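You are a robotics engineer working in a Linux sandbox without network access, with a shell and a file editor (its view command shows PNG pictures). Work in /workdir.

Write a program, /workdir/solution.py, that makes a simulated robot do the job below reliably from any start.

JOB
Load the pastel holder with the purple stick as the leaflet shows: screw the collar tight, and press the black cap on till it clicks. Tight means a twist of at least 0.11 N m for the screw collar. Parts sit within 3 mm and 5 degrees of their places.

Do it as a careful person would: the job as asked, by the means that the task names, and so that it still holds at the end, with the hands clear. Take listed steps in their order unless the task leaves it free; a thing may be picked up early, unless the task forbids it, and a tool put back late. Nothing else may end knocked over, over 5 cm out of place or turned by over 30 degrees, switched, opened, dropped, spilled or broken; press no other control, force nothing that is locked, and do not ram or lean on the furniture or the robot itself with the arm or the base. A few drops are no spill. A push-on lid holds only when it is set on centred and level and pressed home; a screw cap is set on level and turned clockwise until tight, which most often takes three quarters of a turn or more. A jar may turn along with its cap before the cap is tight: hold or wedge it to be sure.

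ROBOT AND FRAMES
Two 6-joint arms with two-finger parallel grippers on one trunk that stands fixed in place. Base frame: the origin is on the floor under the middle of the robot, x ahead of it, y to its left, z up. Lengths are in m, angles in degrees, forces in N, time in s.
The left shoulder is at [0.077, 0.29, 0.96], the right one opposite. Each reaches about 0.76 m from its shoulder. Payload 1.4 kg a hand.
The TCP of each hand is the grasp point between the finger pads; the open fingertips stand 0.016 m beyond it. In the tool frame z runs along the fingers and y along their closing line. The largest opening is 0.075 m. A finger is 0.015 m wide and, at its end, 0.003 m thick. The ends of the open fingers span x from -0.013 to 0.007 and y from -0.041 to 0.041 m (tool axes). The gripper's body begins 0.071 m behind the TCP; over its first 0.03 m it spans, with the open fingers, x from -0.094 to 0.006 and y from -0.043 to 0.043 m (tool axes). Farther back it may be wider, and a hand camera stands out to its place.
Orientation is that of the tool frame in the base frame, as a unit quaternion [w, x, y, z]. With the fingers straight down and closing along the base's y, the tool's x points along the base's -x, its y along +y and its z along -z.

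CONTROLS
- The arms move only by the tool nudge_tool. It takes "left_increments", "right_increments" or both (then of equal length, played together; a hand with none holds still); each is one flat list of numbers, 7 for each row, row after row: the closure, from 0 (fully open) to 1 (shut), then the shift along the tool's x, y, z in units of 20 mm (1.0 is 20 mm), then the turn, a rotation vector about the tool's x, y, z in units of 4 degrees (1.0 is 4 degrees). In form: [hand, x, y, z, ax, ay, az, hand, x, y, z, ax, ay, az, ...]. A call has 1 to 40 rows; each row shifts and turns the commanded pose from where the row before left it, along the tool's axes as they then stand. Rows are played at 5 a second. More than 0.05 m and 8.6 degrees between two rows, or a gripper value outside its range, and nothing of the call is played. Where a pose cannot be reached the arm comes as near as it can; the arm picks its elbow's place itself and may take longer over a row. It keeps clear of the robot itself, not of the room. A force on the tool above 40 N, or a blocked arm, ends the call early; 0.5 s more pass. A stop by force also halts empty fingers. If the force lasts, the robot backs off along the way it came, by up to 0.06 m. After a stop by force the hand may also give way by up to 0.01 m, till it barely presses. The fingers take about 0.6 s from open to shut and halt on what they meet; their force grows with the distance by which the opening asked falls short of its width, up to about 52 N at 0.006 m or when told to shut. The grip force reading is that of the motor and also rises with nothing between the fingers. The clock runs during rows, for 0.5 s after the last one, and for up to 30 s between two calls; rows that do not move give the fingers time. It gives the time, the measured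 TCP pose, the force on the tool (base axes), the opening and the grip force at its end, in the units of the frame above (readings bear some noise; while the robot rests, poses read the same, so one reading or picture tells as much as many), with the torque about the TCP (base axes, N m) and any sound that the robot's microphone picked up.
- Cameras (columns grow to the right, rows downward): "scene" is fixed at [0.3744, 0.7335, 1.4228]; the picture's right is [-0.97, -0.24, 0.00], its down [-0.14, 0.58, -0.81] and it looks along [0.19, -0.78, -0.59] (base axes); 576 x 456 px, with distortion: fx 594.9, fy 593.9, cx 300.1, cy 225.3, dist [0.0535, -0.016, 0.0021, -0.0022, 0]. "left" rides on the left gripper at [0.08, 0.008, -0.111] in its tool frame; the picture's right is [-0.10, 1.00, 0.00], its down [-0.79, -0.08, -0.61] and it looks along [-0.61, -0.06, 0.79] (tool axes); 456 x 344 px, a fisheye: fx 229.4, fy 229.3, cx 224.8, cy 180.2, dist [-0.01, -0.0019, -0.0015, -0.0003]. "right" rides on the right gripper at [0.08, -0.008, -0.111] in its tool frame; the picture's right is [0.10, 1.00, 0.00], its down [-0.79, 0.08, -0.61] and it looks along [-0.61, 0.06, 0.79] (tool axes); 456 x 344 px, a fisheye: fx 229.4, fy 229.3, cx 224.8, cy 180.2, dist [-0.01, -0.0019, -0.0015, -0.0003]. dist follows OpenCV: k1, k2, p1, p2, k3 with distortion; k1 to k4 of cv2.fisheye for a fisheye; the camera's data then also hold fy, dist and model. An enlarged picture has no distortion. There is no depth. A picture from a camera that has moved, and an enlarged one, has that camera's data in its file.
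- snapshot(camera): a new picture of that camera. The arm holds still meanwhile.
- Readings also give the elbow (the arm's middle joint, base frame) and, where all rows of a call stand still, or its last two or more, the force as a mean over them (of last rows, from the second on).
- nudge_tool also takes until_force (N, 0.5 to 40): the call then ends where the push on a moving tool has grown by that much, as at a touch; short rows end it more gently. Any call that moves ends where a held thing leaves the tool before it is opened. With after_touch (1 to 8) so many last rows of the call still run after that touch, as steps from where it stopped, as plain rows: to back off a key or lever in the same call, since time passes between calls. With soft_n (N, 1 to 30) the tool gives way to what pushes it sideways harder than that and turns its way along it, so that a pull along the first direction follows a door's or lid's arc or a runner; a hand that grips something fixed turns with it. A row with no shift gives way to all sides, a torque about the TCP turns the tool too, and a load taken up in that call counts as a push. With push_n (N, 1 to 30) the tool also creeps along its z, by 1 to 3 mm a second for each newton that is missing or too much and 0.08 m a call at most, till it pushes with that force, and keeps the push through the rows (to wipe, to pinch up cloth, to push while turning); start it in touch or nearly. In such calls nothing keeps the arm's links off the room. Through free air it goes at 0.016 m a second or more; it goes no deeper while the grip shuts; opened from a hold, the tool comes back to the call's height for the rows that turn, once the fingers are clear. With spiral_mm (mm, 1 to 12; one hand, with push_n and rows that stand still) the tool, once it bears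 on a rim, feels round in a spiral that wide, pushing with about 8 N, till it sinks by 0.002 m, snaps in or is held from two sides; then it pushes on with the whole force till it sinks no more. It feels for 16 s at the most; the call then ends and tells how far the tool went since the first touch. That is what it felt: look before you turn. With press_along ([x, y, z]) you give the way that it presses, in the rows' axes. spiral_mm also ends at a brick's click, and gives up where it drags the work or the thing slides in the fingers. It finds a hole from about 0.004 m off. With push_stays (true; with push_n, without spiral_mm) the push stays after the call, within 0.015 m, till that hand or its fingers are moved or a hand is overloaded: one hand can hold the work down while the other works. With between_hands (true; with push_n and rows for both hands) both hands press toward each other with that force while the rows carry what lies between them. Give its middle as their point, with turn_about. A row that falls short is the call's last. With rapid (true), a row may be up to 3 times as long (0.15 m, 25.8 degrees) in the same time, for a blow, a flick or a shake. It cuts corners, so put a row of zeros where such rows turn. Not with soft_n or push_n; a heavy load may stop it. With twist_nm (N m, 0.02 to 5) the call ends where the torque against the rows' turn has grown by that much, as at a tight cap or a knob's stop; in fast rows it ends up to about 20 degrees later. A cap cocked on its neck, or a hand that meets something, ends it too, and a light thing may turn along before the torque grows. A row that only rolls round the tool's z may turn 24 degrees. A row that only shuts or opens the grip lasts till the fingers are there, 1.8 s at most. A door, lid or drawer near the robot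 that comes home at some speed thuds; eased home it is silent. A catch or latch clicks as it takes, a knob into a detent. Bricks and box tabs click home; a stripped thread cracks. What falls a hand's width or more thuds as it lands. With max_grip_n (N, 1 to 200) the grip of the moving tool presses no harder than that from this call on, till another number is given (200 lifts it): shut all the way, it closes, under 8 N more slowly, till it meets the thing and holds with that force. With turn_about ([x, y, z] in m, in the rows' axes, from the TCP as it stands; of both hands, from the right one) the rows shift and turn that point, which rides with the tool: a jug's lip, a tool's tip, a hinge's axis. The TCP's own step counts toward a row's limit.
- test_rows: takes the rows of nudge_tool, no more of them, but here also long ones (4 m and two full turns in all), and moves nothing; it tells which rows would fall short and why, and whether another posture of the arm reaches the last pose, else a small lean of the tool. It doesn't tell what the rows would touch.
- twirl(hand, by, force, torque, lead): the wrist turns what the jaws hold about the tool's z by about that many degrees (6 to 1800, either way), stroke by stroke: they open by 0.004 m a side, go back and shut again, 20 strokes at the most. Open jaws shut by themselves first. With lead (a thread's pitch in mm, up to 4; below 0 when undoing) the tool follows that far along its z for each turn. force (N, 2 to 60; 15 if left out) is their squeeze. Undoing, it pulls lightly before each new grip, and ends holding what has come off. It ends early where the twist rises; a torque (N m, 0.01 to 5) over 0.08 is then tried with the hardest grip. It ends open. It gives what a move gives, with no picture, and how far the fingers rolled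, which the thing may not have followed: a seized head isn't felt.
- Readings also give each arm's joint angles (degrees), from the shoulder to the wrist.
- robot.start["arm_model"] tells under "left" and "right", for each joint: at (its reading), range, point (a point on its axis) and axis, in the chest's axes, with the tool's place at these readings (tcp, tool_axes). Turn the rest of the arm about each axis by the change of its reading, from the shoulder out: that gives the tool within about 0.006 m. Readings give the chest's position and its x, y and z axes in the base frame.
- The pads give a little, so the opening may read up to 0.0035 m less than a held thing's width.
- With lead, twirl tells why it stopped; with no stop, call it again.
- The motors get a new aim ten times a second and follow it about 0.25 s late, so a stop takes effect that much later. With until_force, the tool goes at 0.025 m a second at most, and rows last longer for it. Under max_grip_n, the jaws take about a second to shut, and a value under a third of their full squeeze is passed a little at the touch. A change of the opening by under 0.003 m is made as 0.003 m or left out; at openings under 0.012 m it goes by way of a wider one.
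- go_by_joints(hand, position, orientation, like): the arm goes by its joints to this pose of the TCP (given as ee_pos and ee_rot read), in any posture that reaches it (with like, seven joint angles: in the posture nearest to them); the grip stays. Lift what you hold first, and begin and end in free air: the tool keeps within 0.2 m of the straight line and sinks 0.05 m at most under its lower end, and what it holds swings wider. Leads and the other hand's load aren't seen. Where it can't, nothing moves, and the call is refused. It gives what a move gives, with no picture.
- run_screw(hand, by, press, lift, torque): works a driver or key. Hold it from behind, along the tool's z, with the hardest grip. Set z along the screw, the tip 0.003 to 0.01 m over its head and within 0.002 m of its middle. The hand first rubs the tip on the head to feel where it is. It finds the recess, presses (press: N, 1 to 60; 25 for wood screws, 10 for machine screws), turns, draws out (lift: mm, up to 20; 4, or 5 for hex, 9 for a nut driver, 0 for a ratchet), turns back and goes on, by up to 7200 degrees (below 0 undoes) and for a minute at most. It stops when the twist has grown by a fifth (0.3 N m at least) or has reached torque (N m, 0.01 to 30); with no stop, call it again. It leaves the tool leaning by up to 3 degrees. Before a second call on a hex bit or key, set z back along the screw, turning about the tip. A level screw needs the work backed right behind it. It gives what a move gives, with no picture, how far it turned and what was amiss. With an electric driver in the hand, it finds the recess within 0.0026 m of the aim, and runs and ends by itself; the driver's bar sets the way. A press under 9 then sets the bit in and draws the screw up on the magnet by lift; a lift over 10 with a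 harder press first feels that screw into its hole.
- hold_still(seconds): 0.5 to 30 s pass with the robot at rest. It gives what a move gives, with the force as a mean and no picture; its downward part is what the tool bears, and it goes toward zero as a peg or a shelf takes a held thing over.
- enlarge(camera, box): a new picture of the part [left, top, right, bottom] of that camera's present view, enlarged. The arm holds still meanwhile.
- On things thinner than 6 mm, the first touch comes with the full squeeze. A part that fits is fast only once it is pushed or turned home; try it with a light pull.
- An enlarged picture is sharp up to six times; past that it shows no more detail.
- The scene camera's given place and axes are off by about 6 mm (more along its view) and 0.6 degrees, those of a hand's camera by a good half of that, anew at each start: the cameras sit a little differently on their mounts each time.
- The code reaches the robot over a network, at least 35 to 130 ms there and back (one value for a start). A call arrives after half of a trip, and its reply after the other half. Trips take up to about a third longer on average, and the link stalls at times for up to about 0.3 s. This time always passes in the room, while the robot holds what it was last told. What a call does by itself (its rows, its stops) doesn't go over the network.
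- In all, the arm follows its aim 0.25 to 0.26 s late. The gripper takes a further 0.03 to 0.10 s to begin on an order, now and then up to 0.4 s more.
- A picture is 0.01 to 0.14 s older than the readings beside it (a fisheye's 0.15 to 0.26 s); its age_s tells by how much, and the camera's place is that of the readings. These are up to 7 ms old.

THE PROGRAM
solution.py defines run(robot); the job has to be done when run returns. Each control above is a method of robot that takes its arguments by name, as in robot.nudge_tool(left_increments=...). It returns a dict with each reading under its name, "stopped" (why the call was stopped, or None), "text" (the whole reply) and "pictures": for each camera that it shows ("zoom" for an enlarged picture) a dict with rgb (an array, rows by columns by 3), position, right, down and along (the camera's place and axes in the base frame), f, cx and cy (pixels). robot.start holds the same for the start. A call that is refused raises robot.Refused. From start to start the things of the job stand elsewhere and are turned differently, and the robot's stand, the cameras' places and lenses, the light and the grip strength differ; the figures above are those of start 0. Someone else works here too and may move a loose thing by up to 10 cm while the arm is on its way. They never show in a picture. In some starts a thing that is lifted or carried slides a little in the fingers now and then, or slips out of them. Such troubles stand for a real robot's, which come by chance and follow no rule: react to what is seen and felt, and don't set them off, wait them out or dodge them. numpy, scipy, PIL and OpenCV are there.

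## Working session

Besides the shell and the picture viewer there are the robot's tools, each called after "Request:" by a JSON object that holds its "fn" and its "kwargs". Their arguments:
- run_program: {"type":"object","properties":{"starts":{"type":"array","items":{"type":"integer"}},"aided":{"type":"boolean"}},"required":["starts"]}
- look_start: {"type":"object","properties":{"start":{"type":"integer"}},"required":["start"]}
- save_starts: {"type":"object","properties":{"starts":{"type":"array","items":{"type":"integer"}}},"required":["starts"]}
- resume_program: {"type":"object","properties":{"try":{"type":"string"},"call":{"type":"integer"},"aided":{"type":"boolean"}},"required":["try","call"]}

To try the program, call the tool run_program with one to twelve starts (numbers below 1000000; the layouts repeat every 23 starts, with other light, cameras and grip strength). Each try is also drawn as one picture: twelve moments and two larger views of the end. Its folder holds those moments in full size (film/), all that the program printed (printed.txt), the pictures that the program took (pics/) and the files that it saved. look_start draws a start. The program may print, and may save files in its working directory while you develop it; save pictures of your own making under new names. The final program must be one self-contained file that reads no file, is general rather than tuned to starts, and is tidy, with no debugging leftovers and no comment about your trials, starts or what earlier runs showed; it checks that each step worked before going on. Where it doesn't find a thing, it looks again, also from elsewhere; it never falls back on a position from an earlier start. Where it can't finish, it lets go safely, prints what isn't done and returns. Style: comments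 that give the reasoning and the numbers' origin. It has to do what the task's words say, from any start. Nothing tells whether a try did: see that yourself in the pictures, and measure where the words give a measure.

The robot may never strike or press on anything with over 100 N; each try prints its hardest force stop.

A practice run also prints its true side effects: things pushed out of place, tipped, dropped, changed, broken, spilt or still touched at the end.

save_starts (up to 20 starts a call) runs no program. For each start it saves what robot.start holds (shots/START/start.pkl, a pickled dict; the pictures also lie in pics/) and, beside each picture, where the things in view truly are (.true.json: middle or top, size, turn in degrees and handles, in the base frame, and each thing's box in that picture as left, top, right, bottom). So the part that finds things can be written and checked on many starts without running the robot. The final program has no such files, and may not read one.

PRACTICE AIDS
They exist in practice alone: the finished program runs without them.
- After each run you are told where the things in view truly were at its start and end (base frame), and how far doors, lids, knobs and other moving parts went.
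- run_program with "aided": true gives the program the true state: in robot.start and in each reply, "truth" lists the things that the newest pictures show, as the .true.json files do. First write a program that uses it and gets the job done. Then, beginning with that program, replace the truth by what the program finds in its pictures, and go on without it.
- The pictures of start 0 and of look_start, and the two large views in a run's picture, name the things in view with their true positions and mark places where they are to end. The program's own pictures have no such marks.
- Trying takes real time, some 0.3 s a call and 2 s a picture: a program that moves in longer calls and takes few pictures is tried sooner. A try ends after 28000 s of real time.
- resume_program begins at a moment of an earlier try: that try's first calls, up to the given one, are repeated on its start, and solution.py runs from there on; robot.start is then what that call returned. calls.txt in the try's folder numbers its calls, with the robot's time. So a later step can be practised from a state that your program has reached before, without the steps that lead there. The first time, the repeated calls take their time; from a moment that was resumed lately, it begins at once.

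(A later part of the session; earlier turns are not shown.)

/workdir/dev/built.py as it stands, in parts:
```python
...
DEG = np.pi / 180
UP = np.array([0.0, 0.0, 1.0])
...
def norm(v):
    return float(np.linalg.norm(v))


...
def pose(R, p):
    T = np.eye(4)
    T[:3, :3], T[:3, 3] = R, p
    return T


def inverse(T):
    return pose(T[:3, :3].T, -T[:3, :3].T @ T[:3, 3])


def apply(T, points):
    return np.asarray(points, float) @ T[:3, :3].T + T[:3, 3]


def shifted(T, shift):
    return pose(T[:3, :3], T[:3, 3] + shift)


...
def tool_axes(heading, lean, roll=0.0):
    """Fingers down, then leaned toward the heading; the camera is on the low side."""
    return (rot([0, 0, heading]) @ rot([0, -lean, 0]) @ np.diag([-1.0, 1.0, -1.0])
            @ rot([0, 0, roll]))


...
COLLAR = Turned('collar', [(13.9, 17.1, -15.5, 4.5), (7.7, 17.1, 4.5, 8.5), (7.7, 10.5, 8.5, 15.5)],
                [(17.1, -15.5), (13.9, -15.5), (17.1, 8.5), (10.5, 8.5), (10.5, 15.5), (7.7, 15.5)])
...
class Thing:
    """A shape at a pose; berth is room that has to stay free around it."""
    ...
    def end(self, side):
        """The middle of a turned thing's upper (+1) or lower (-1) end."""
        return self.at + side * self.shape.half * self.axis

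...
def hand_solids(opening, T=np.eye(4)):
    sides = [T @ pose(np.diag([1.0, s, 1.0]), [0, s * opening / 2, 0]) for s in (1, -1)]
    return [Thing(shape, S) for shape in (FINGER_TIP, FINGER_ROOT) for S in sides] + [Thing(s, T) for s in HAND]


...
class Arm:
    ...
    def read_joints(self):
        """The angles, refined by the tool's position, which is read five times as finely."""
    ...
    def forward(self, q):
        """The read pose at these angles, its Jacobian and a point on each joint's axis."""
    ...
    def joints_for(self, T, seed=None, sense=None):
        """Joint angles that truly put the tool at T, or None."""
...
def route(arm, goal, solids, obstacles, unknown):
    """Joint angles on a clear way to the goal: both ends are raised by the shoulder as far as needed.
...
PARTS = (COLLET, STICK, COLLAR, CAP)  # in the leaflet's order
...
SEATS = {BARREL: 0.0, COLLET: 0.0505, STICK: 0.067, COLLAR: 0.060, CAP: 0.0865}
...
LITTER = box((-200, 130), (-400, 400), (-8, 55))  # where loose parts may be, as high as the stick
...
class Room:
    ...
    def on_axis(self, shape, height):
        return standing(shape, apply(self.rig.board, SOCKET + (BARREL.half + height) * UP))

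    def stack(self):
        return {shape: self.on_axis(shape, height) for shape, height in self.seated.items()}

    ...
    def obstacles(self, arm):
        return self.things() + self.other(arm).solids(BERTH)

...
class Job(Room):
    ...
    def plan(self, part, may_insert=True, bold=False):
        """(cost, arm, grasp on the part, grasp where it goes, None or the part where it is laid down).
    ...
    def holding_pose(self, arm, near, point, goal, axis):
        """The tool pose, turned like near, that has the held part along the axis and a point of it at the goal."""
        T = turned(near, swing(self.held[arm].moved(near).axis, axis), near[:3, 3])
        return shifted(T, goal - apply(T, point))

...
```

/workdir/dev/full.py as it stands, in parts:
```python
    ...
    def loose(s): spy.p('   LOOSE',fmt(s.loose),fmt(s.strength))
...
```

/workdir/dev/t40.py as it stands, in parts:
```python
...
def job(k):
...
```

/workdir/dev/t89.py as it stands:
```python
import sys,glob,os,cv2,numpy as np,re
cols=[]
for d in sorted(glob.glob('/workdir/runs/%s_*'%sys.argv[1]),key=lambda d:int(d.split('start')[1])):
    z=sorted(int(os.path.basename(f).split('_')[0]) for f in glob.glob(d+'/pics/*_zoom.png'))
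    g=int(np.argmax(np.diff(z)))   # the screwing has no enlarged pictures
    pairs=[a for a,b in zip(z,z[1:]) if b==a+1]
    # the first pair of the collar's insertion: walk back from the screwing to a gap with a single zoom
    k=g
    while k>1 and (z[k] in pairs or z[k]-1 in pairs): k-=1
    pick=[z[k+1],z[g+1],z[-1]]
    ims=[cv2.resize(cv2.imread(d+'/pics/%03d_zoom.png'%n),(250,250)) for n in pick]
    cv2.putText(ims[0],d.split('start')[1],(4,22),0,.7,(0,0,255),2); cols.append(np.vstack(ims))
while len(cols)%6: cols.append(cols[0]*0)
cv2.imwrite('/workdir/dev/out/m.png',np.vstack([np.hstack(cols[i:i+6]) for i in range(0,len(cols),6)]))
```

View /workdir/dev/out/mv.png

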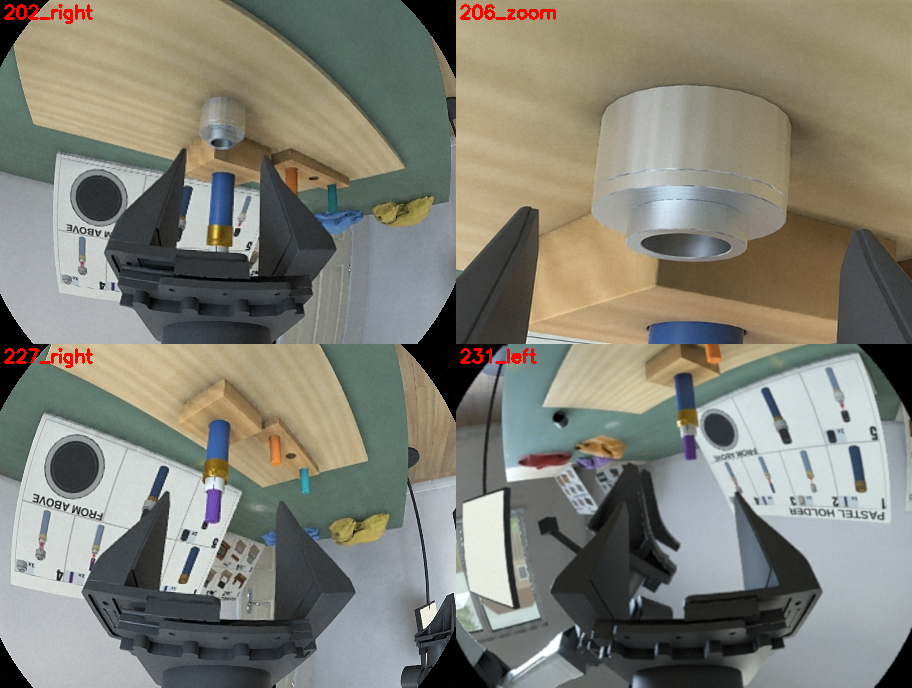

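```bash
cd /workdir/dev; cat > t97.py <<'E'
from t40 import *
import sys
def setq(j,arm,q):
    arm.read_joints=lambda q=q: q.copy()
    arm.read_pose=lambda q=q: arm.forward(q)[0]
def carry(k,verbose=False):
    j=job(k); j.rig.reply=dict(j.rig.reply); out='%2d: '%k
    for a in j.arms.values():
        g=pose(tool_axes(0.5*a.side,10*DEG),a.base+[0.15,0.08*a.side,0.09]); setq(j,a,a.joints_for(g))
    for shape in PARTS:
        part=j.loose[shape]
        cost,arm,g1,g2,rest=j.plan(part,True)
        park=arm.read_joints()
        del j.loose[shape]
        if np.isfinite(cost):
            T=shifted(part.T@g1,0.04*UP); setq(j,arm,arm.joints_for(T))
            j.held[arm]=Thing(shape,inverse(g1))
            if rest is None:
                top=max(j.stack().values(),key=lambda p:p.end(1)[2])
                goal=j.holding_pose(arm,j.on_axis(shape,SEATS[shape]).T@g2,j.held[arm].end(-1),top.end(1)+0.028*UP,UP)
            else: goal=shifted(rest.T@g2,0.04*UP)
            path=route(arm,goal,hand_solids(2*shape.radius)+[j.held[arm]],j.obstacles(arm),Thing(LITTER,j.rig.board))
            P=np.array([apply(arm.forward(q)[0],j.held[arm].at) for q in [arm.read_joints(),*path]])
            v=np.linalg.norm(np.diff(P,axis=0),axis=1)*5
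            out+='%s%s n%d peak+%.0f v%.2f edge%.0f | '%(shape.name[-6:],'*' if rest else '',len(path),1e3*(P[:,2].max()-max(P[0,2],P[-1,2])),v.max(),1e3*(apply(inverse(j.edge),P)[:,0].min()-min(apply(inverse(j.edge),P[[0,-1]])[:,0])))
            if verbose and shape is COLLAR: print(P.round(3))
            del j.held[arm]; setq(j,arm,park)
        j.seated[shape]=SEATS[shape]
    print(out,flush=True)
if __name__=='__main__':
    for k in map(int,sys.argv[1:]): carry(k,len(sys.argv)==2)
E
python3 t97.py 19; nproc; (python3 t97.py 0 1 2 3 4 5 & python3 t97.py 6 7 8 9 10 11 & python3 t97.py 12 13 14 15 16 17 & python3 t97.py 18 20 21 22 & wait) | sort -n
```

```text
[[ 0.5 -0.1  0.8]
 [ 0.5 -0.1  0.8]
 [ 0.5 -0.1  0.9]
 [ 0.5 -0.1  0.9]
 [ 0.5 -0.1  0.9]
 [ 0.5 -0.1  0.9]
 [ 0.5 -0.1  1. ]
 [ 0.5 -0.1  1. ]
 [ 0.5 -0.1  1. ]
 [ 0.5 -0.1  1. ]
 [ 0.5 -0.1  1. ]
 [ 0.5 -0.1  1. ]
 [ 0.5 -0.1  1. ]
 [ 0.5 -0.1  1. ]
 [ 0.5 -0.1  1. ]
 [ 0.5 -0.   0.9]
 [ 0.5 -0.   0.9]]
19: collet n11 peak+62 v0.16 edge0 |  stick n11 peak+69 v0.17 edge-0 | collar n16 peak+28 v0.14 edge0 | cap n24 peak+122 v0.15 edge0 | 
2
 0: collet n13 peak+142 v0.18 edge0 |  stick n7 peak+71 v0.27 edge-0 | collar n13 peak+70 v0.18 edge0 | cap n23 peak+69 v0.17 edge0 | 
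 1: collet n18 peak+68 v0.11 edge0 |  stick n9 peak+54 v0.19 edge0 | collar n14 peak+107 v0.14 edge0 | cap* n22 peak+62 v0.18 edge0 | 
 2: collet n15 peak+62 v0.16 edge0 |  stick n9 peak+62 v0.18 edge0 | collar n17 peak+62 v0.16 edge0 | cap n24 peak+61 v0.15 edge0 | 
 3: collet n15 peak+69 v0.17 edge0 |  stick n17 peak+62 v0.16 edge0 | collar n11 peak+62 v0.15 edge0 | cap n18 peak+69 v0.17 edge-3 | 
 4: collet n14 peak+62 v0.16 edge0 |  stick n15 peak+62 v0.16 edge0 | collar* n14 peak+150 v0.22 edge0 | cap n29 peak+67 v0.17 edge0 | 
 5: collet n17 peak+65 v0.16 edge0 |  stick n9 peak+65 v0.16 edge-0 | collar n15 peak+65 v0.16 edge-2 | cap n30 peak+62 v0.14 edge0 | 
 6: collet n15 peak+65 v0.16 edge0 |  stick n7 peak+65 v0.24 edge0 | collar n15 peak+65 v0.16 edge0 | cap* n21 peak+91 v0.14 edge0 | 
 7: collet n13 peak+65 v0.15 edge0 |  stick n9 peak+65 v0.19 edge0 | collar n14 peak+65 v0.16 edge0 | cap n17 peak+65 v0.16 edge0 | 
 8: collet* n25 peak+142 v0.12 edge0 |  stick n19 peak+70 v0.12 edge0 | collar n15 peak+140 v0.18 edge0 | cap n25 peak+134 v0.17 edge0 | 
 9: collet n15 peak+69 v0.18 edge0 |  stick n16 peak+62 v0.16 edge0 | collar n10 peak+62 v0.16 edge0 | cap n23 peak+66 v0.11 edge-3 | 
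10: collet n18 peak+69 v0.17 edge0 |  stick n16 peak+62 v0.16 edge0 | collar n17 peak+240 v0.22 edge0 | cap* n18 peak+87 v0.17 edge0 | 
11: collet n11 peak+68 v0.15 edge0 |  stick n13 peak+54 v0.13 edge0 | collar n10 peak+54 v0.19 edge0 | cap n15 peak+107 v0.20 edge0 | 
12: collet n12 peak+69 v0.12 edge0 |  stick n15 peak+62 v0.16 edge0 | collar n8 peak+62 v0.23 edge0 | cap n23 peak+183 v0.16 edge0 | 
13: collet n8 peak+60 v0.18 edge0 |  stick n8 peak+59 v0.16 edge0 | collar n11 peak+72 v0.18 edge-2 | cap* n22 peak+141 v0.13 edge0 | 
14: collet n12 peak+64 v0.16 edge0 |  stick n15 peak+57 v0.14 edge0 | collar n10 peak+57 v0.19 edge0 | cap* n30 peak+199 v0.15 edge0 | 
15: collet n11 peak+125 v0.17 edge-1 |  stick n7 peak+62 v0.24 edge0 | collar n13 peak+62 v0.17 edge0 | cap n21 peak+62 v0.15 edge0 | 
16: collet n16 peak+54 v0.14 edge0 |  stick n8 peak+54 v0.17 edge0 | collar n17 peak+54 v0.13 edge0 | 
17: collet n7 peak+65 v0.19 edge0 |  stick n11 peak+65 v0.16 edge0 | collar n15 peak+65 v0.16 edge0 | cap n19 peak+65 v0.16 edge0 | 
18: collet n17 peak+68 v0.17 edge0 |  stick n8 peak+68 v0.20 edge0 | collar n16 peak+67 v0.11 edge0 | cap* n9 peak+48 v0.13 edge0 | 
20: collet n13 peak+141 v0.18 edge0 |  stick n12 peak+70 v0.16 edge-0 | collar n14 peak+70 v0.18 edge0 | cap n25 peak+206 v0.18 edge0 | 
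21: collet n10 peak+71 v0.18 edge0 |  stick n15 peak+70 v0.18 edge0 | collar n17 peak+70 v0.12 edge0 | cap n22 peak+206 v0.18 edge0 | 
22: collet n13 peak+30 v0.16 edge0 |  stick n8 peak+62 v0.20 edge0 | collar n16 peak+123 v0.15 edge0 | cap* n24 peak+157 v0.20 edge0 | 
```

```bash
cd /workdir; cmp solution.py dev/final_v3.py && echo same; python3 dev/t89.py 054; python3 -c "
import cv2
im=cv2.imread('dev/out/m.png'); cv2.imwrite('dev/out/m.png',cv2.resize(im,None,fx=.75,fy=.75,interpolation=cv2.INTER_AREA))"
```

```text
same
```

View /workdir/dev/out/m.png

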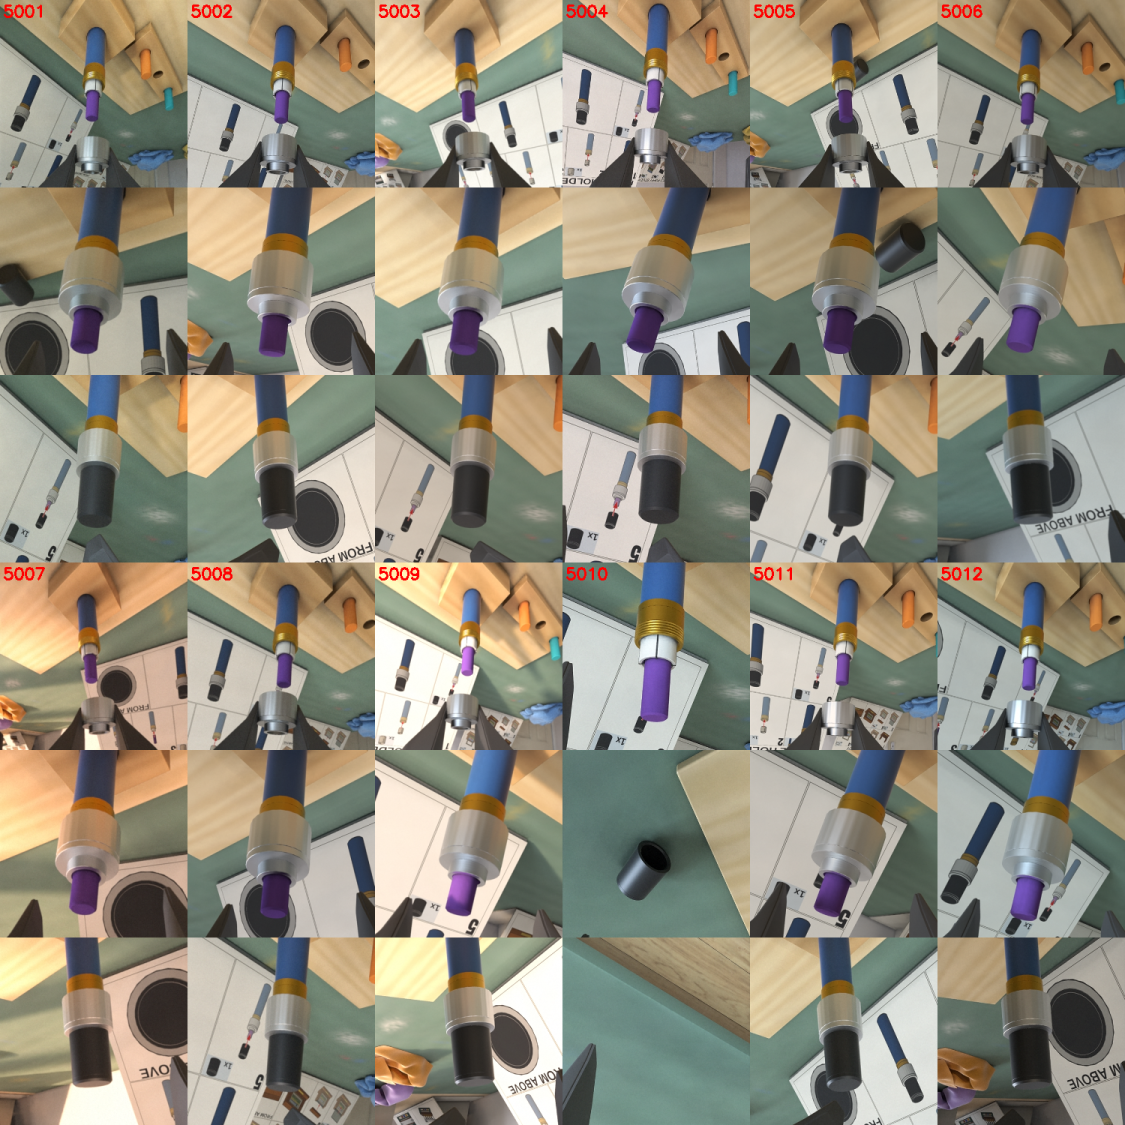

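```bash
cd /workdir; for s in 054_start5005 052_start129 054_start5011 052_start135; do echo "== $s"; ls runs/$s/pics/*.png | sed 's/.*\///;s/.png//' | sort -n | awk -F_ '$1>70{printf "%s%s ", $1+0, substr($2,1,1)}'; echo; done
```

```text
== 054_start5005
71r 72z 76r 77z 80r 81z 86r 87z 90r 91z 95r 96z 99r 100z 106l 107z 111l 112z 118r 119z 123r 124z 130l 131z 134l 135z 139l 142l 145l 152r 156r 159r 162s 165l 166z 170l 171z 172s 178r 179z 181z 196r 201l 202z 203z 205z 206z 218z 219z 230l 231z 232z 233s 238l 239z 241z 252l 257r 258z 259z 261z 262z 267z 268z 273z 274z 284r 285z 286z 287s 293l 294z 296z 310l 314r 315z 316z 318z 319z 325z 326z 340z 341z 353z 354z 363r 364z 365z 366s 372l 375l 452l 474r 475z 476z 477s 482l 483z 485z 498l 507l 508z 511l 512z 513s 516l 517z 519z 530l 533r 534z 535z 537z 538z 547z 548z 563z 564z 572r 573z 574z 575s 580l 
== 052_start129
72r 73z 77r 78z 79s 86l 87z 89z 101l 106r 107z 108z 110z 111z 124z 125z 133z 134z 142z 143z 144s 152l 153z 155z 166l 170r 171z 172z 174z 175z 185z 186z 195z 196z 197s 202l 203z 206z 218l 221r 222z 223z 225z 226z 235z 236z 246z 247z 256r 257z 258z 259s 264l 269l 347l 368r 369z 370z 371s 376l 377z 379z 392l 402l 403z 406l 407z 408s 411l 412z 414z 426l 430r 431z 432z 434z 435z 441z 442z 451z 452z 462r 463z 464z 465s 470l 
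== 054_start5011
71z 75l 76z 80l 81z 85l 86z 93r 94z 97r 98z 102r 103z 106r 107z 113l 114z 118l 119z 122l 123z 127l 128z 134r 135z 140r 141z 145r 146z 149r 150z 151s 157l 158z 160z 172l 176r 177z 178z 180z 181z 189z 190z 195z 196z 207r 208z 209z 210s 216l 217z 219z 231l 234r 235z 236z 238z 239z 244z 245z 255r 256z 257z 258s 264r 265z 267z 284r 287l 288z 289z 291z 292z 299z 300z 312z 313z 318z 319z 330l 331z 332z 333s 339r 343r 433r 457l 458z 459z 460s 465l 468l 471l 476r 479r 482r 486s 489r 490z 493r 494z 497r 498z 500z 517r 520l 521z 522z 524z 525z 531z 532z 542z 543z 546z 547z 555l 556z 557z 558s 563r 
== 052_start135
71r 72z 76r 77z 81r 82z 83s 92l 93z 95z 109l 112r 113z 114z 117z 118z 121z 122z 134r 135z 136z 137s 144l 145z 147z 159l 163r 164z 165z 167z 168z 181z 182z 191z 192z 193s 199r 200z 202z 216r 221l 222z 223z 229z 230z 247z 248z 260z 261z 271l 272z 273z 274s 279l 282l 372l 391r 392z 393z 394s 399r 400z 406s 410l 413l 416l 421r 424r 427r 431s 435r 436z 439r 440z 443r 444z 446z 457r 460l 461z 462z 464z 465z 471z 472z 482z 483z 491r 494l 495z 496z 497s 502l 
```

Request:
{"fn": "run_program", "kwargs": {"starts": [5013,5014,5015,5016,5017,5018,5019,5020,5021,5022,5023,5024]}}

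```text
start 5013: the program ran to its end; ended at 754 s after 423 calls; force stops 0; side effects: none; picture: runs/055_start5013/film.png
truly, at the start (base frame, m): collet middle [0.469, 0.0, 0.762], turned -80.0 degrees; purple pastel stick middle [0.516, 0.191, 0.775], turned -108.0 degrees; screw collar middle [0.423, 0.03, 0.763], turned 70.0 degrees; holder cap middle [0.585, -0.072, 0.762], turned 150.0 degrees; orange pastel stick middle [0.487, 0.125, 0.775], turned -90.0 degrees; teal pastel stick middle [0.487, 0.225, 0.775], turned -90.0 degrees; holder barrel middle [0.517, 0.05, 0.8], turned -90.0 degrees; loading board middle [0.487, 0.05, 0.76], turned -90.0 degrees
truly, at the end (base frame, m): screw collar middle [0.517, 0.05, 0.861], turned -135.0 degrees; holder cap middle [0.517, 0.05, 0.887], turned 47.0 degrees; teal pastel stick middle [0.487, 0.225, 0.775], turned -90.0 degrees

start 5014: the program ran to its end; ended at 754 s after 450 calls; force stops 0; side effects: none; picture: runs/055_start5014/film.png
truly, at the start (base frame, m): collet middle [0.523, 0.067, 0.762], turned -34.0 degrees; purple pastel stick middle [0.651, 0.21, 0.775], turned -68.0 degrees; screw collar middle [0.517, -0.136, 0.76], turned -56.0 degrees; holder cap middle [0.482, -0.055, 0.762], turned -81.0 degrees; orange pastel stick middle [0.587, 0.175, 0.775], turned -90.0 degrees; holder barrel middle [0.617, 0.1, 0.8], turned -90.0 degrees; teal pastel stick middle [0.587, 0.275, 0.775], turned -90.0 degrees; loading board middle [0.587, 0.1, 0.76], turned -90.0 degrees; red duster middle [0.569, -0.603, 0.754], its own corners [[0.652, -0.542, 0.741], [0.648, -0.656, 0.741], [0.578, -0.717, 0.741], [0.448, -0.573, 0.741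]], 42% lying open
truly, at the end (base frame, m): screw collar middle [0.617, 0.1, 0.861], turned -171.0 degrees; holder cap middle [0.617, 0.1, 0.887], turned -158.0 degrees

start 5015: the program ran to its end; ended at 845 s after 458 calls; force stops 0; side effects: none; picture: runs/055_start5015/film.png
truly, at the start (base frame, m): collet middle [0.39, -0.039, 0.762], turned 70.0 degrees; purple pastel stick middle [0.488, 0.288, 0.775], turned 94.0 degrees; screw collar middle [0.344, 0.058, 0.763], turned 62.0 degrees; holder cap middle [0.42, -0.149, 0.754], turned -132.0 degrees; orange pastel stick middle [0.437, 0.175, 0.775], turned -90.0 degrees; holder barrel middle [0.467, 0.1, 0.8], turned -90.0 degrees; teal pastel stick middle [0.437, 0.275, 0.775], turned -90.0 degrees; loading board middle [0.437, 0.1, 0.76], turned -90.0 degrees
truly, at the end (base frame, m): screw collar middle [0.467, 0.1, 0.861], turned -138.0 degrees; holder cap middle [0.467, 0.1, 0.887], turned 139.0 degrees; teal pastel stick middle [0.438, 0.275, 0.775], turned -90.0 degrees; orange pastel stick middle [0.438, 0.175, 0.775], turned -90.0 degrees; red duster middle [0.419, -0.603, 0.754], its own corners [[0.502, -0.542, 0.741], [0.498, -0.656, 0.741], [0.428, -0.717, 0.741], [0.298, -0.573, 0.741]], 42% lying open; holder barrel middle [0.467, 0.1, 0.8], turned 56.0 degrees; loading board middle [0.438, 0.1, 0.76], turned -90.0 degrees

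start 5016: the program ran to its end; ended at 1138 s after 657 calls; force stops 0; side effects: none; picture: runs/055_start5016/film.png
truly, at the start (base frame, m): collet middle [0.44, -0.296, 0.754], turned 147.0 degrees; purple pastel stick middle [0.449, 0.109, 0.775], turned 121.0 degrees; screw collar middle [0.415, -0.187, 0.763], turned -74.0 degrees; holder cap middle [0.508, -0.259, 0.762], turned 49.0 degrees; orange pastel stick middle [0.487, 0.025, 0.775], turned -90.0 degrees; holder barrel middle [0.517, -0.05, 0.8], turned -90.0 degrees; teal pastel stick middle [0.487, 0.125, 0.775], turned -90.0 degrees; loading board middle [0.487, -0.05, 0.76], turned -90.0 degrees
truly, at the end (base frame, m): screw collar middle [0.517, -0.05, 0.861], turned 98.0 degrees; holder cap middle [0.517, -0.05, 0.887], turned -83.0 degrees; yellow painting shirt middle [0.472, 0.585, 0.764], its own corners (two of the hem, then the upper outer ends) [[0.447, 0.612, 0.741], [0.434, 0.564, 0.742], [0.496, 0.494, 0.741], [0.377, 0.663, 0.743]], the middle of its top edge [0.474, 0.626, 0.741], 25% lying open; teal pastel stick middle [0.487, 0.125, 0.775], turned -90.0 degrees
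the right arm was stopped (stopped in row 9 (right hand): the held thing left the tool; the commanded pose is now the measured one), at [ 0.503 -0.251  0.809]
the cap is not seen as it should be in the fingers

start 5017: the program ran to its end; ended at 855 s after 502 calls; force stops 0; side effects: none; picture: runs/055_start5017/film.png
truly, at the start (base frame, m): collet middle [0.475, -0.028, 0.762], turned -131.0 degrees; purple pastel stick middle [0.391, 0.175, 0.775], turned 81.0 degrees; screw collar middle [0.483, -0.09, 0.763], turned 124.0 degrees; holder cap middle [0.567, -0.114, 0.762], turned -97.0 degrees; orange pastel stick middle [0.487, 0.125, 0.775], turned -90.0 degrees; holder barrel middle [0.517, 0.05, 0.8], turned -90.0 degrees; teal pastel stick middle [0.487, 0.225, 0.775], turned -90.0 degrees; loading board middle [0.487, 0.05, 0.76], turned -90.0 degrees
truly, at the end (base frame, m): screw collar middle [0.517, 0.049, 0.861], turned -79.0 degrees; holder cap middle [0.517, 0.049, 0.887], turned -128.0 degrees; teal pastel stick middle [0.488, 0.225, 0.775], turned -90.0 degrees; orange pastel stick middle [0.488, 0.125, 0.775], turned -90.0 degrees; red duster middle [0.469, -0.653, 0.754], its own corners [[0.552, -0.592, 0.741], [0.548, -0.706, 0.741], [0.478, -0.767, 0.741], [0.348, -0.623, 0.741]], 42% lying open

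start 5018: the program ran to its end; ended at 811 s after 447 calls; force stops 0; side effects: none; picture: runs/055_start5018/film.png
truly, at the start (base frame, m): collet middle [0.467, 0.023, 0.762], turned 132.0 degrees; purple pastel stick middle [0.437, 0.2, 0.775], turned -143.0 degrees; screw collar middle [0.624, -0.03, 0.756], turned -91.0 degrees; holder cap middle [0.393, -0.01, 0.762], turned 42.0 degrees; orange pastel stick middle [0.487, 0.125, 0.775], turned -90.0 degrees; teal pastel stick middle [0.487, 0.225, 0.775], turned -90.0 degrees; holder barrel middle [0.517, 0.05, 0.8], turned -90.0 degrees; loading board middle [0.487, 0.05, 0.76], turned -90.0 degrees; red duster middle [0.469, -0.653, 0.754], its own corners [[0.552, -0.592, 0.741], [0.549, -0.706, 0.741], [0.478, -0.767, 0.741], [0.348, -0.623, 0.741]], 42% lying open; orange duster middle [0.649, -0.489, 0.755], its own corners [[0.668, -0.463, 0.741], [0.679, -0.547, 0.741], [0.608, -0.44, 0.741], [0.593, -0.378, 0.741]], 35% lying open
truly, at the end (base frame, m): screw collar middle [0.517, 0.05, 0.861], turned -24.0 degrees; holder cap middle [0.517, 0.05, 0.887], turned -98.0 degrees; teal pastel stick middle [0.487, 0.226, 0.775], turned -90.0 degrees; orange pastel stick middle [0.487, 0.126, 0.775], turned -90.0 degrees

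start 5019: the program ran to its end; ended at 762 s after 417 calls; force stops 0; side effects: none; picture: runs/055_start5019/film.png
truly, at the start (base frame, m): collet middle [0.406, -0.128, 0.762], turned -86.0 degrees; purple pastel stick middle [0.537, 0.09, 0.775], turned -108.0 degrees; screw collar middle [0.538, -0.064, 0.763], turned 100.0 degrees; holder cap middle [0.439, -0.082, 0.762], turned 34.0 degrees; orange pastel stick middle [0.487, 0.075, 0.775], turned -90.0 degrees; teal pastel stick middle [0.487, 0.175, 0.775], turned -90.0 degrees; holder barrel middle [0.517, 0.0, 0.8], turned -90.0 degrees; loading board middle [0.487, 0.0, 0.76], turned -90.0 degrees
truly, at the end (base frame, m): screw collar middle [0.517, 0.0, 0.861], turned -154.0 degrees; holder cap middle [0.517, 0.0, 0.887], turned 180.0 degrees; teal pastel stick middle [0.488, 0.175, 0.775], turned -90.0 degrees; yellow painting shirt middle [0.472, 0.635, 0.764], its own corners (two of the hem, then the upper outer ends) [[0.447, 0.662, 0.741], [0.434, 0.614, 0.742], [0.496, 0.544, 0.741], [0.377, 0.713, 0.743]], the middle of its top edge [0.474, 0.676, 0.741], 25% lying open

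start 5020: the program ran to its end; ended at 926 s after 525 calls; force stops 0; side effects: none; picture: runs/055_start5020/film.png
truly, at the start (base frame, m): collet middle [0.448, -0.153, 0.762], turned 146.0 degrees; purple pastel stick middle [0.5, 0.043, 0.775], turned -117.0 degrees; screw collar middle [0.525, -0.157, 0.763], turned -28.0 degrees; holder cap middle [0.495, -0.27, 0.762], turned -162.0 degrees; teal pastel stick middle [0.537, 0.075, 0.775], turned -90.0 degrees; orange pastel stick middle [0.537, -0.025, 0.775], turned -90.0 degrees; holder barrel middle [0.567, -0.1, 0.8], turned -90.0 degrees; loading board middle [0.537, -0.1, 0.76], turned -90.0 degrees
truly, at the end (base frame, m): screw collar middle [0.568, -0.1, 0.861], turned 150.0 degrees; holder cap middle [0.568, -0.1, 0.887], turned -46.0 degrees

start 5021: the program ran to its end; ended at 710 s after 405 calls; force stops 0; side effects: none; picture: runs/055_start5021/film.png
truly, at the start (base frame, m): collet middle [0.52, -0.161, 0.762], turned -56.0 degrees; purple pastel stick middle [0.447, 0.054, 0.775], turned 62.0 degrees; screw collar middle [0.505, -0.11, 0.763], turned -38.0 degrees; holder cap middle [0.399, -0.181, 0.754], turned 176.0 degrees; holder barrel middle [0.567, -0.1, 0.8], turned -90.0 degrees; teal pastel stick middle [0.537, 0.075, 0.775], turned -90.0 degrees; orange pastel stick middle [0.537, -0.025, 0.775], turned -90.0 degrees; loading board middle [0.537, -0.1, 0.76], turned -90.0 degrees
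truly, at the end (base frame, m): screw collar middle [0.568, -0.1, 0.861], turned 147.0 degrees; holder cap middle [0.568, -0.1, 0.887], turned -76.0 degrees; yellow painting shirt middle [0.521, 0.535, 0.764], its own corners (two of the hem, then the upper outer ends) [[0.497, 0.562, 0.741], [0.484, 0.514, 0.742], [0.546, 0.444, 0.741], [0.426, 0.613, 0.743]], the middle of its top edge [0.524, 0.576, 0.741], 25% lying open

start 5022: the program ran to its end; ended at 827 s after 469 calls; force stops 0; side effects: none; picture: runs/055_start5022/film.png
truly, at the start (base frame, m): collet middle [0.399, -0.147, 0.75], turned 90.0 degrees; purple pastel stick middle [0.468, 0.147, 0.775], turned 60.0 degrees; screw collar middle [0.439, -0.037, 0.763], turned 8.0 degrees; holder cap middle [0.51, -0.123, 0.762], turned -27.0 degrees; orange pastel stick middle [0.537, 0.075, 0.775], turned -90.0 degrees; teal pastel stick middle [0.537, 0.175, 0.775], turned -90.0 degrees; holder barrel middle [0.567, 0.0, 0.8], turned -90.0 degrees; loading board middle [0.537, 0.0, 0.76], turned -90.0 degrees
truly, at the end (base frame, m): screw collar middle [0.567, 0.001, 0.861], turned -134.0 degrees; holder cap middle [0.567, 0.001, 0.887], turned -123.0 degrees; teal pastel stick middle [0.537, 0.176, 0.775], turned -90.0 degrees

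start 5023: the program ran to its end; ended at 749 s after 410 calls; force stops 0; side effects: none; picture: runs/055_start5023/film.png
truly, at the start (base frame, m): collet middle [0.462, -0.195, 0.75], turned 1.0 degrees; purple pastel stick middle [0.421, 0.173, 0.775], turned 16.0 degrees; screw collar middle [0.394, -0.042, 0.763], turned 3.0 degrees; holder cap middle [0.573, -0.134, 0.762], turned -43.0 degrees; orange pastel stick middle [0.487, 0.125, 0.775], turned -90.0 degrees; holder barrel middle [0.517, 0.05, 0.8], turned -90.0 degrees; teal pastel stick middle [0.487, 0.225, 0.775], turned -90.0 degrees; loading board middle [0.487, 0.05, 0.76], turned -90.0 degrees
truly, at the end (base frame, m): screw collar middle [0.517, 0.05, 0.861], turned 170.0 degrees; holder cap middle [0.517, 0.05, 0.887], turned -132.0 degrees; teal pastel stick middle [0.488, 0.225, 0.775], turned -90.0 degrees; orange pastel stick middle [0.488, 0.125, 0.775], turned -90.0 degrees

start 5024: the program ran to its end; ended at 824 s after 462 calls; force stops 0; side effects: none; picture: runs/055_start5024/film.png
truly, at the start (base frame, m): collet middle [0.46, -0.165, 0.762], turned -171.0 degrees; purple pastel stick middle [0.413, 0.162, 0.775], turned -116.0 degrees; screw collar middle [0.441, 0.011, 0.763], turned -137.0 degrees; holder cap middle [0.585, -0.097, 0.762], turned 167.0 degrees; orange pastel stick middle [0.487, 0.125, 0.775], turned -90.0 degrees; holder barrel middle [0.517, 0.05, 0.8], turned -90.0 degrees; teal pastel stick middle [0.487, 0.225, 0.775], turned -90.0 degrees; loading board middle [0.487, 0.05, 0.76], turned -90.0 degrees
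truly, at the end (base frame, m): screw collar middle [0.517, 0.05, 0.861], turned 30.0 degrees; holder cap middle [0.517, 0.05, 0.887], turned -35.0 degrees; teal pastel stick middle [0.487, 0.225, 0.775], turned -90.0 degrees; orange pastel stick middle [0.487, 0.125, 0.775], turned -90.0 degrees
```

```bash
cd /workdir; python3 dev/t89.py 055; python3 -c "
import cv2
im=cv2.imread('dev/out/m.png'); cv2.imwrite('dev/out/m.png',cv2.resize(im,None,fx=.75,fy=.75,interpolation=cv2.INTER_AREA))"; ls runs/055_start5016/pics/*.png | sed 's/.*\///;s/.png//' | sort -n | awk -F_ '$1>380{printf "%s%s ", $1+0, substr($2,1,1)}'; echo; cat runs/05[2345]_*/printed.txt | cut -c1-60 | sort | uniq -c
```

```text
385r 386z 388z 402s 405l 408l 411l 417r 420r 423r 427s 430l 431z 434l 435z 440r 441z 444r 445z 451l 452z 455l 456z 461r 462z 465r 466z 470r 471z 474r 475z 480l 481z 484l 485z 491r 492z 496r 497z 502l 505l 508l 513r 516r 520r 523s 527r 528s 529r 530r 531z 535r 536z 540r 541s 542r 543r 544z 546z 558r 567r 568z 571r 572z 573s 576r 577z 579z 597r 601l 602z 603z 605z 606z 615r 625s 629r 630z 633r 634z 637r 638z 640z 651r 654l 655z 656z 659z 660z 668z 669z 672z 673z 683r 686l 687z 688z 689s 694r 
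      1 Not done, as the collar is nowhere to be seen: screwing the 
      2 the cap is no longer where it was
      1 the cap is not seen as it should be in the fingers
      2 the collar is no longer where it was
      2 the collar is nowhere to be seen
      2 the collet is no longer where it was
      1 the left arm was stopped (stopped in row 4 (left hand): the 
      4 the right arm was stopped (stopped in row 9 (right hand): th
```

View /workdir/dev/out/m.png

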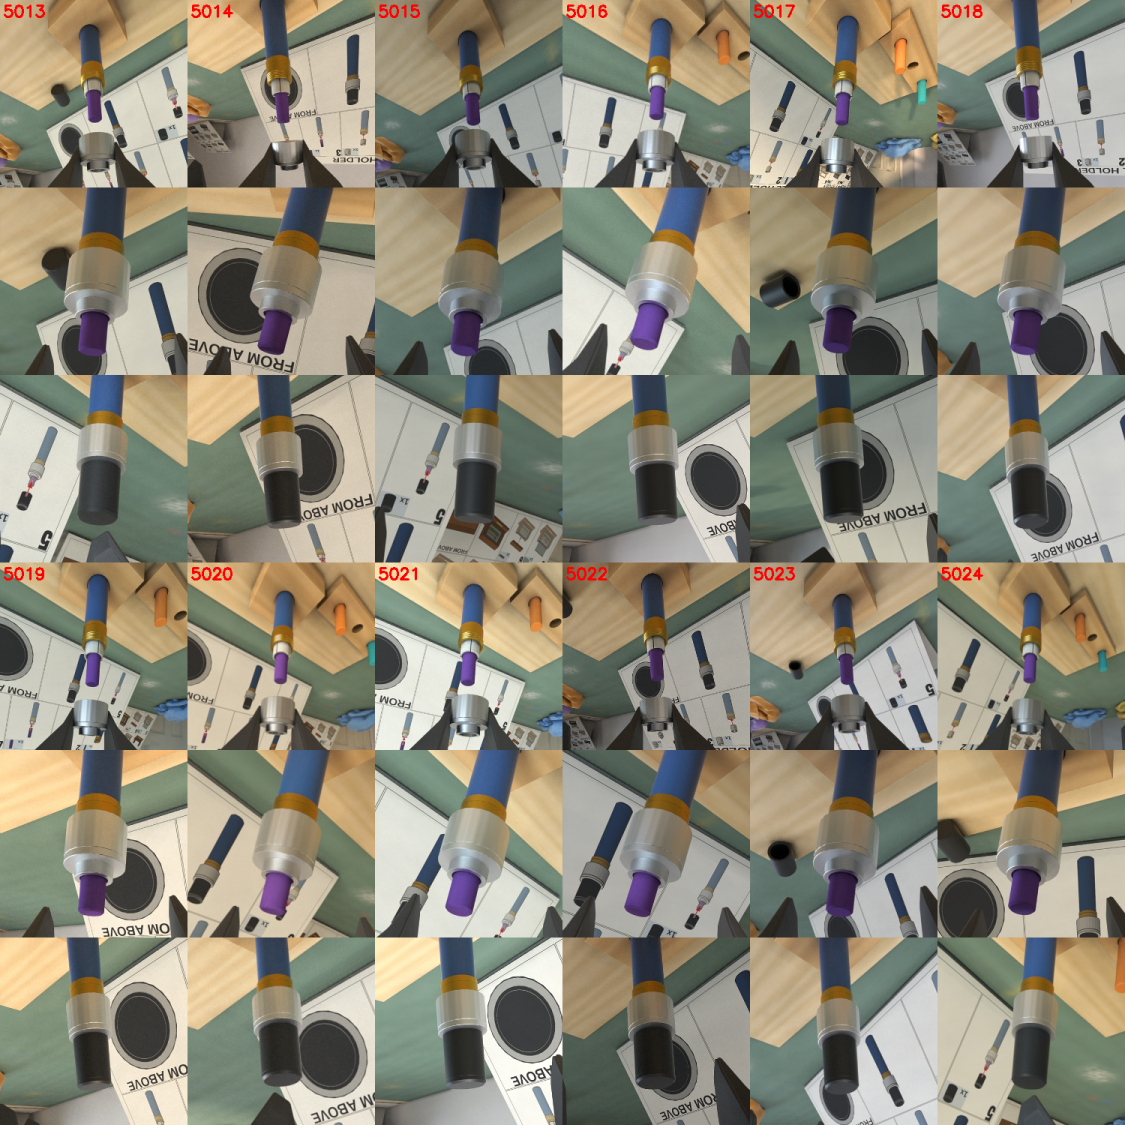

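```bash
cd /workdir; cmp solution.py dev/final_v3.py && cmp solution.py runs/055_start5024/solution.py && echo "solution.py is the tried version"; grep -n -E "open\(|pickle|truth|imwrite|import (os|sys)" solution.py; python3 -c "import solution; print(solution.run)"; rm -rf __pycache__
```

```text
solution.py is the tried version
<function run at 0x7f7804319f80>
```

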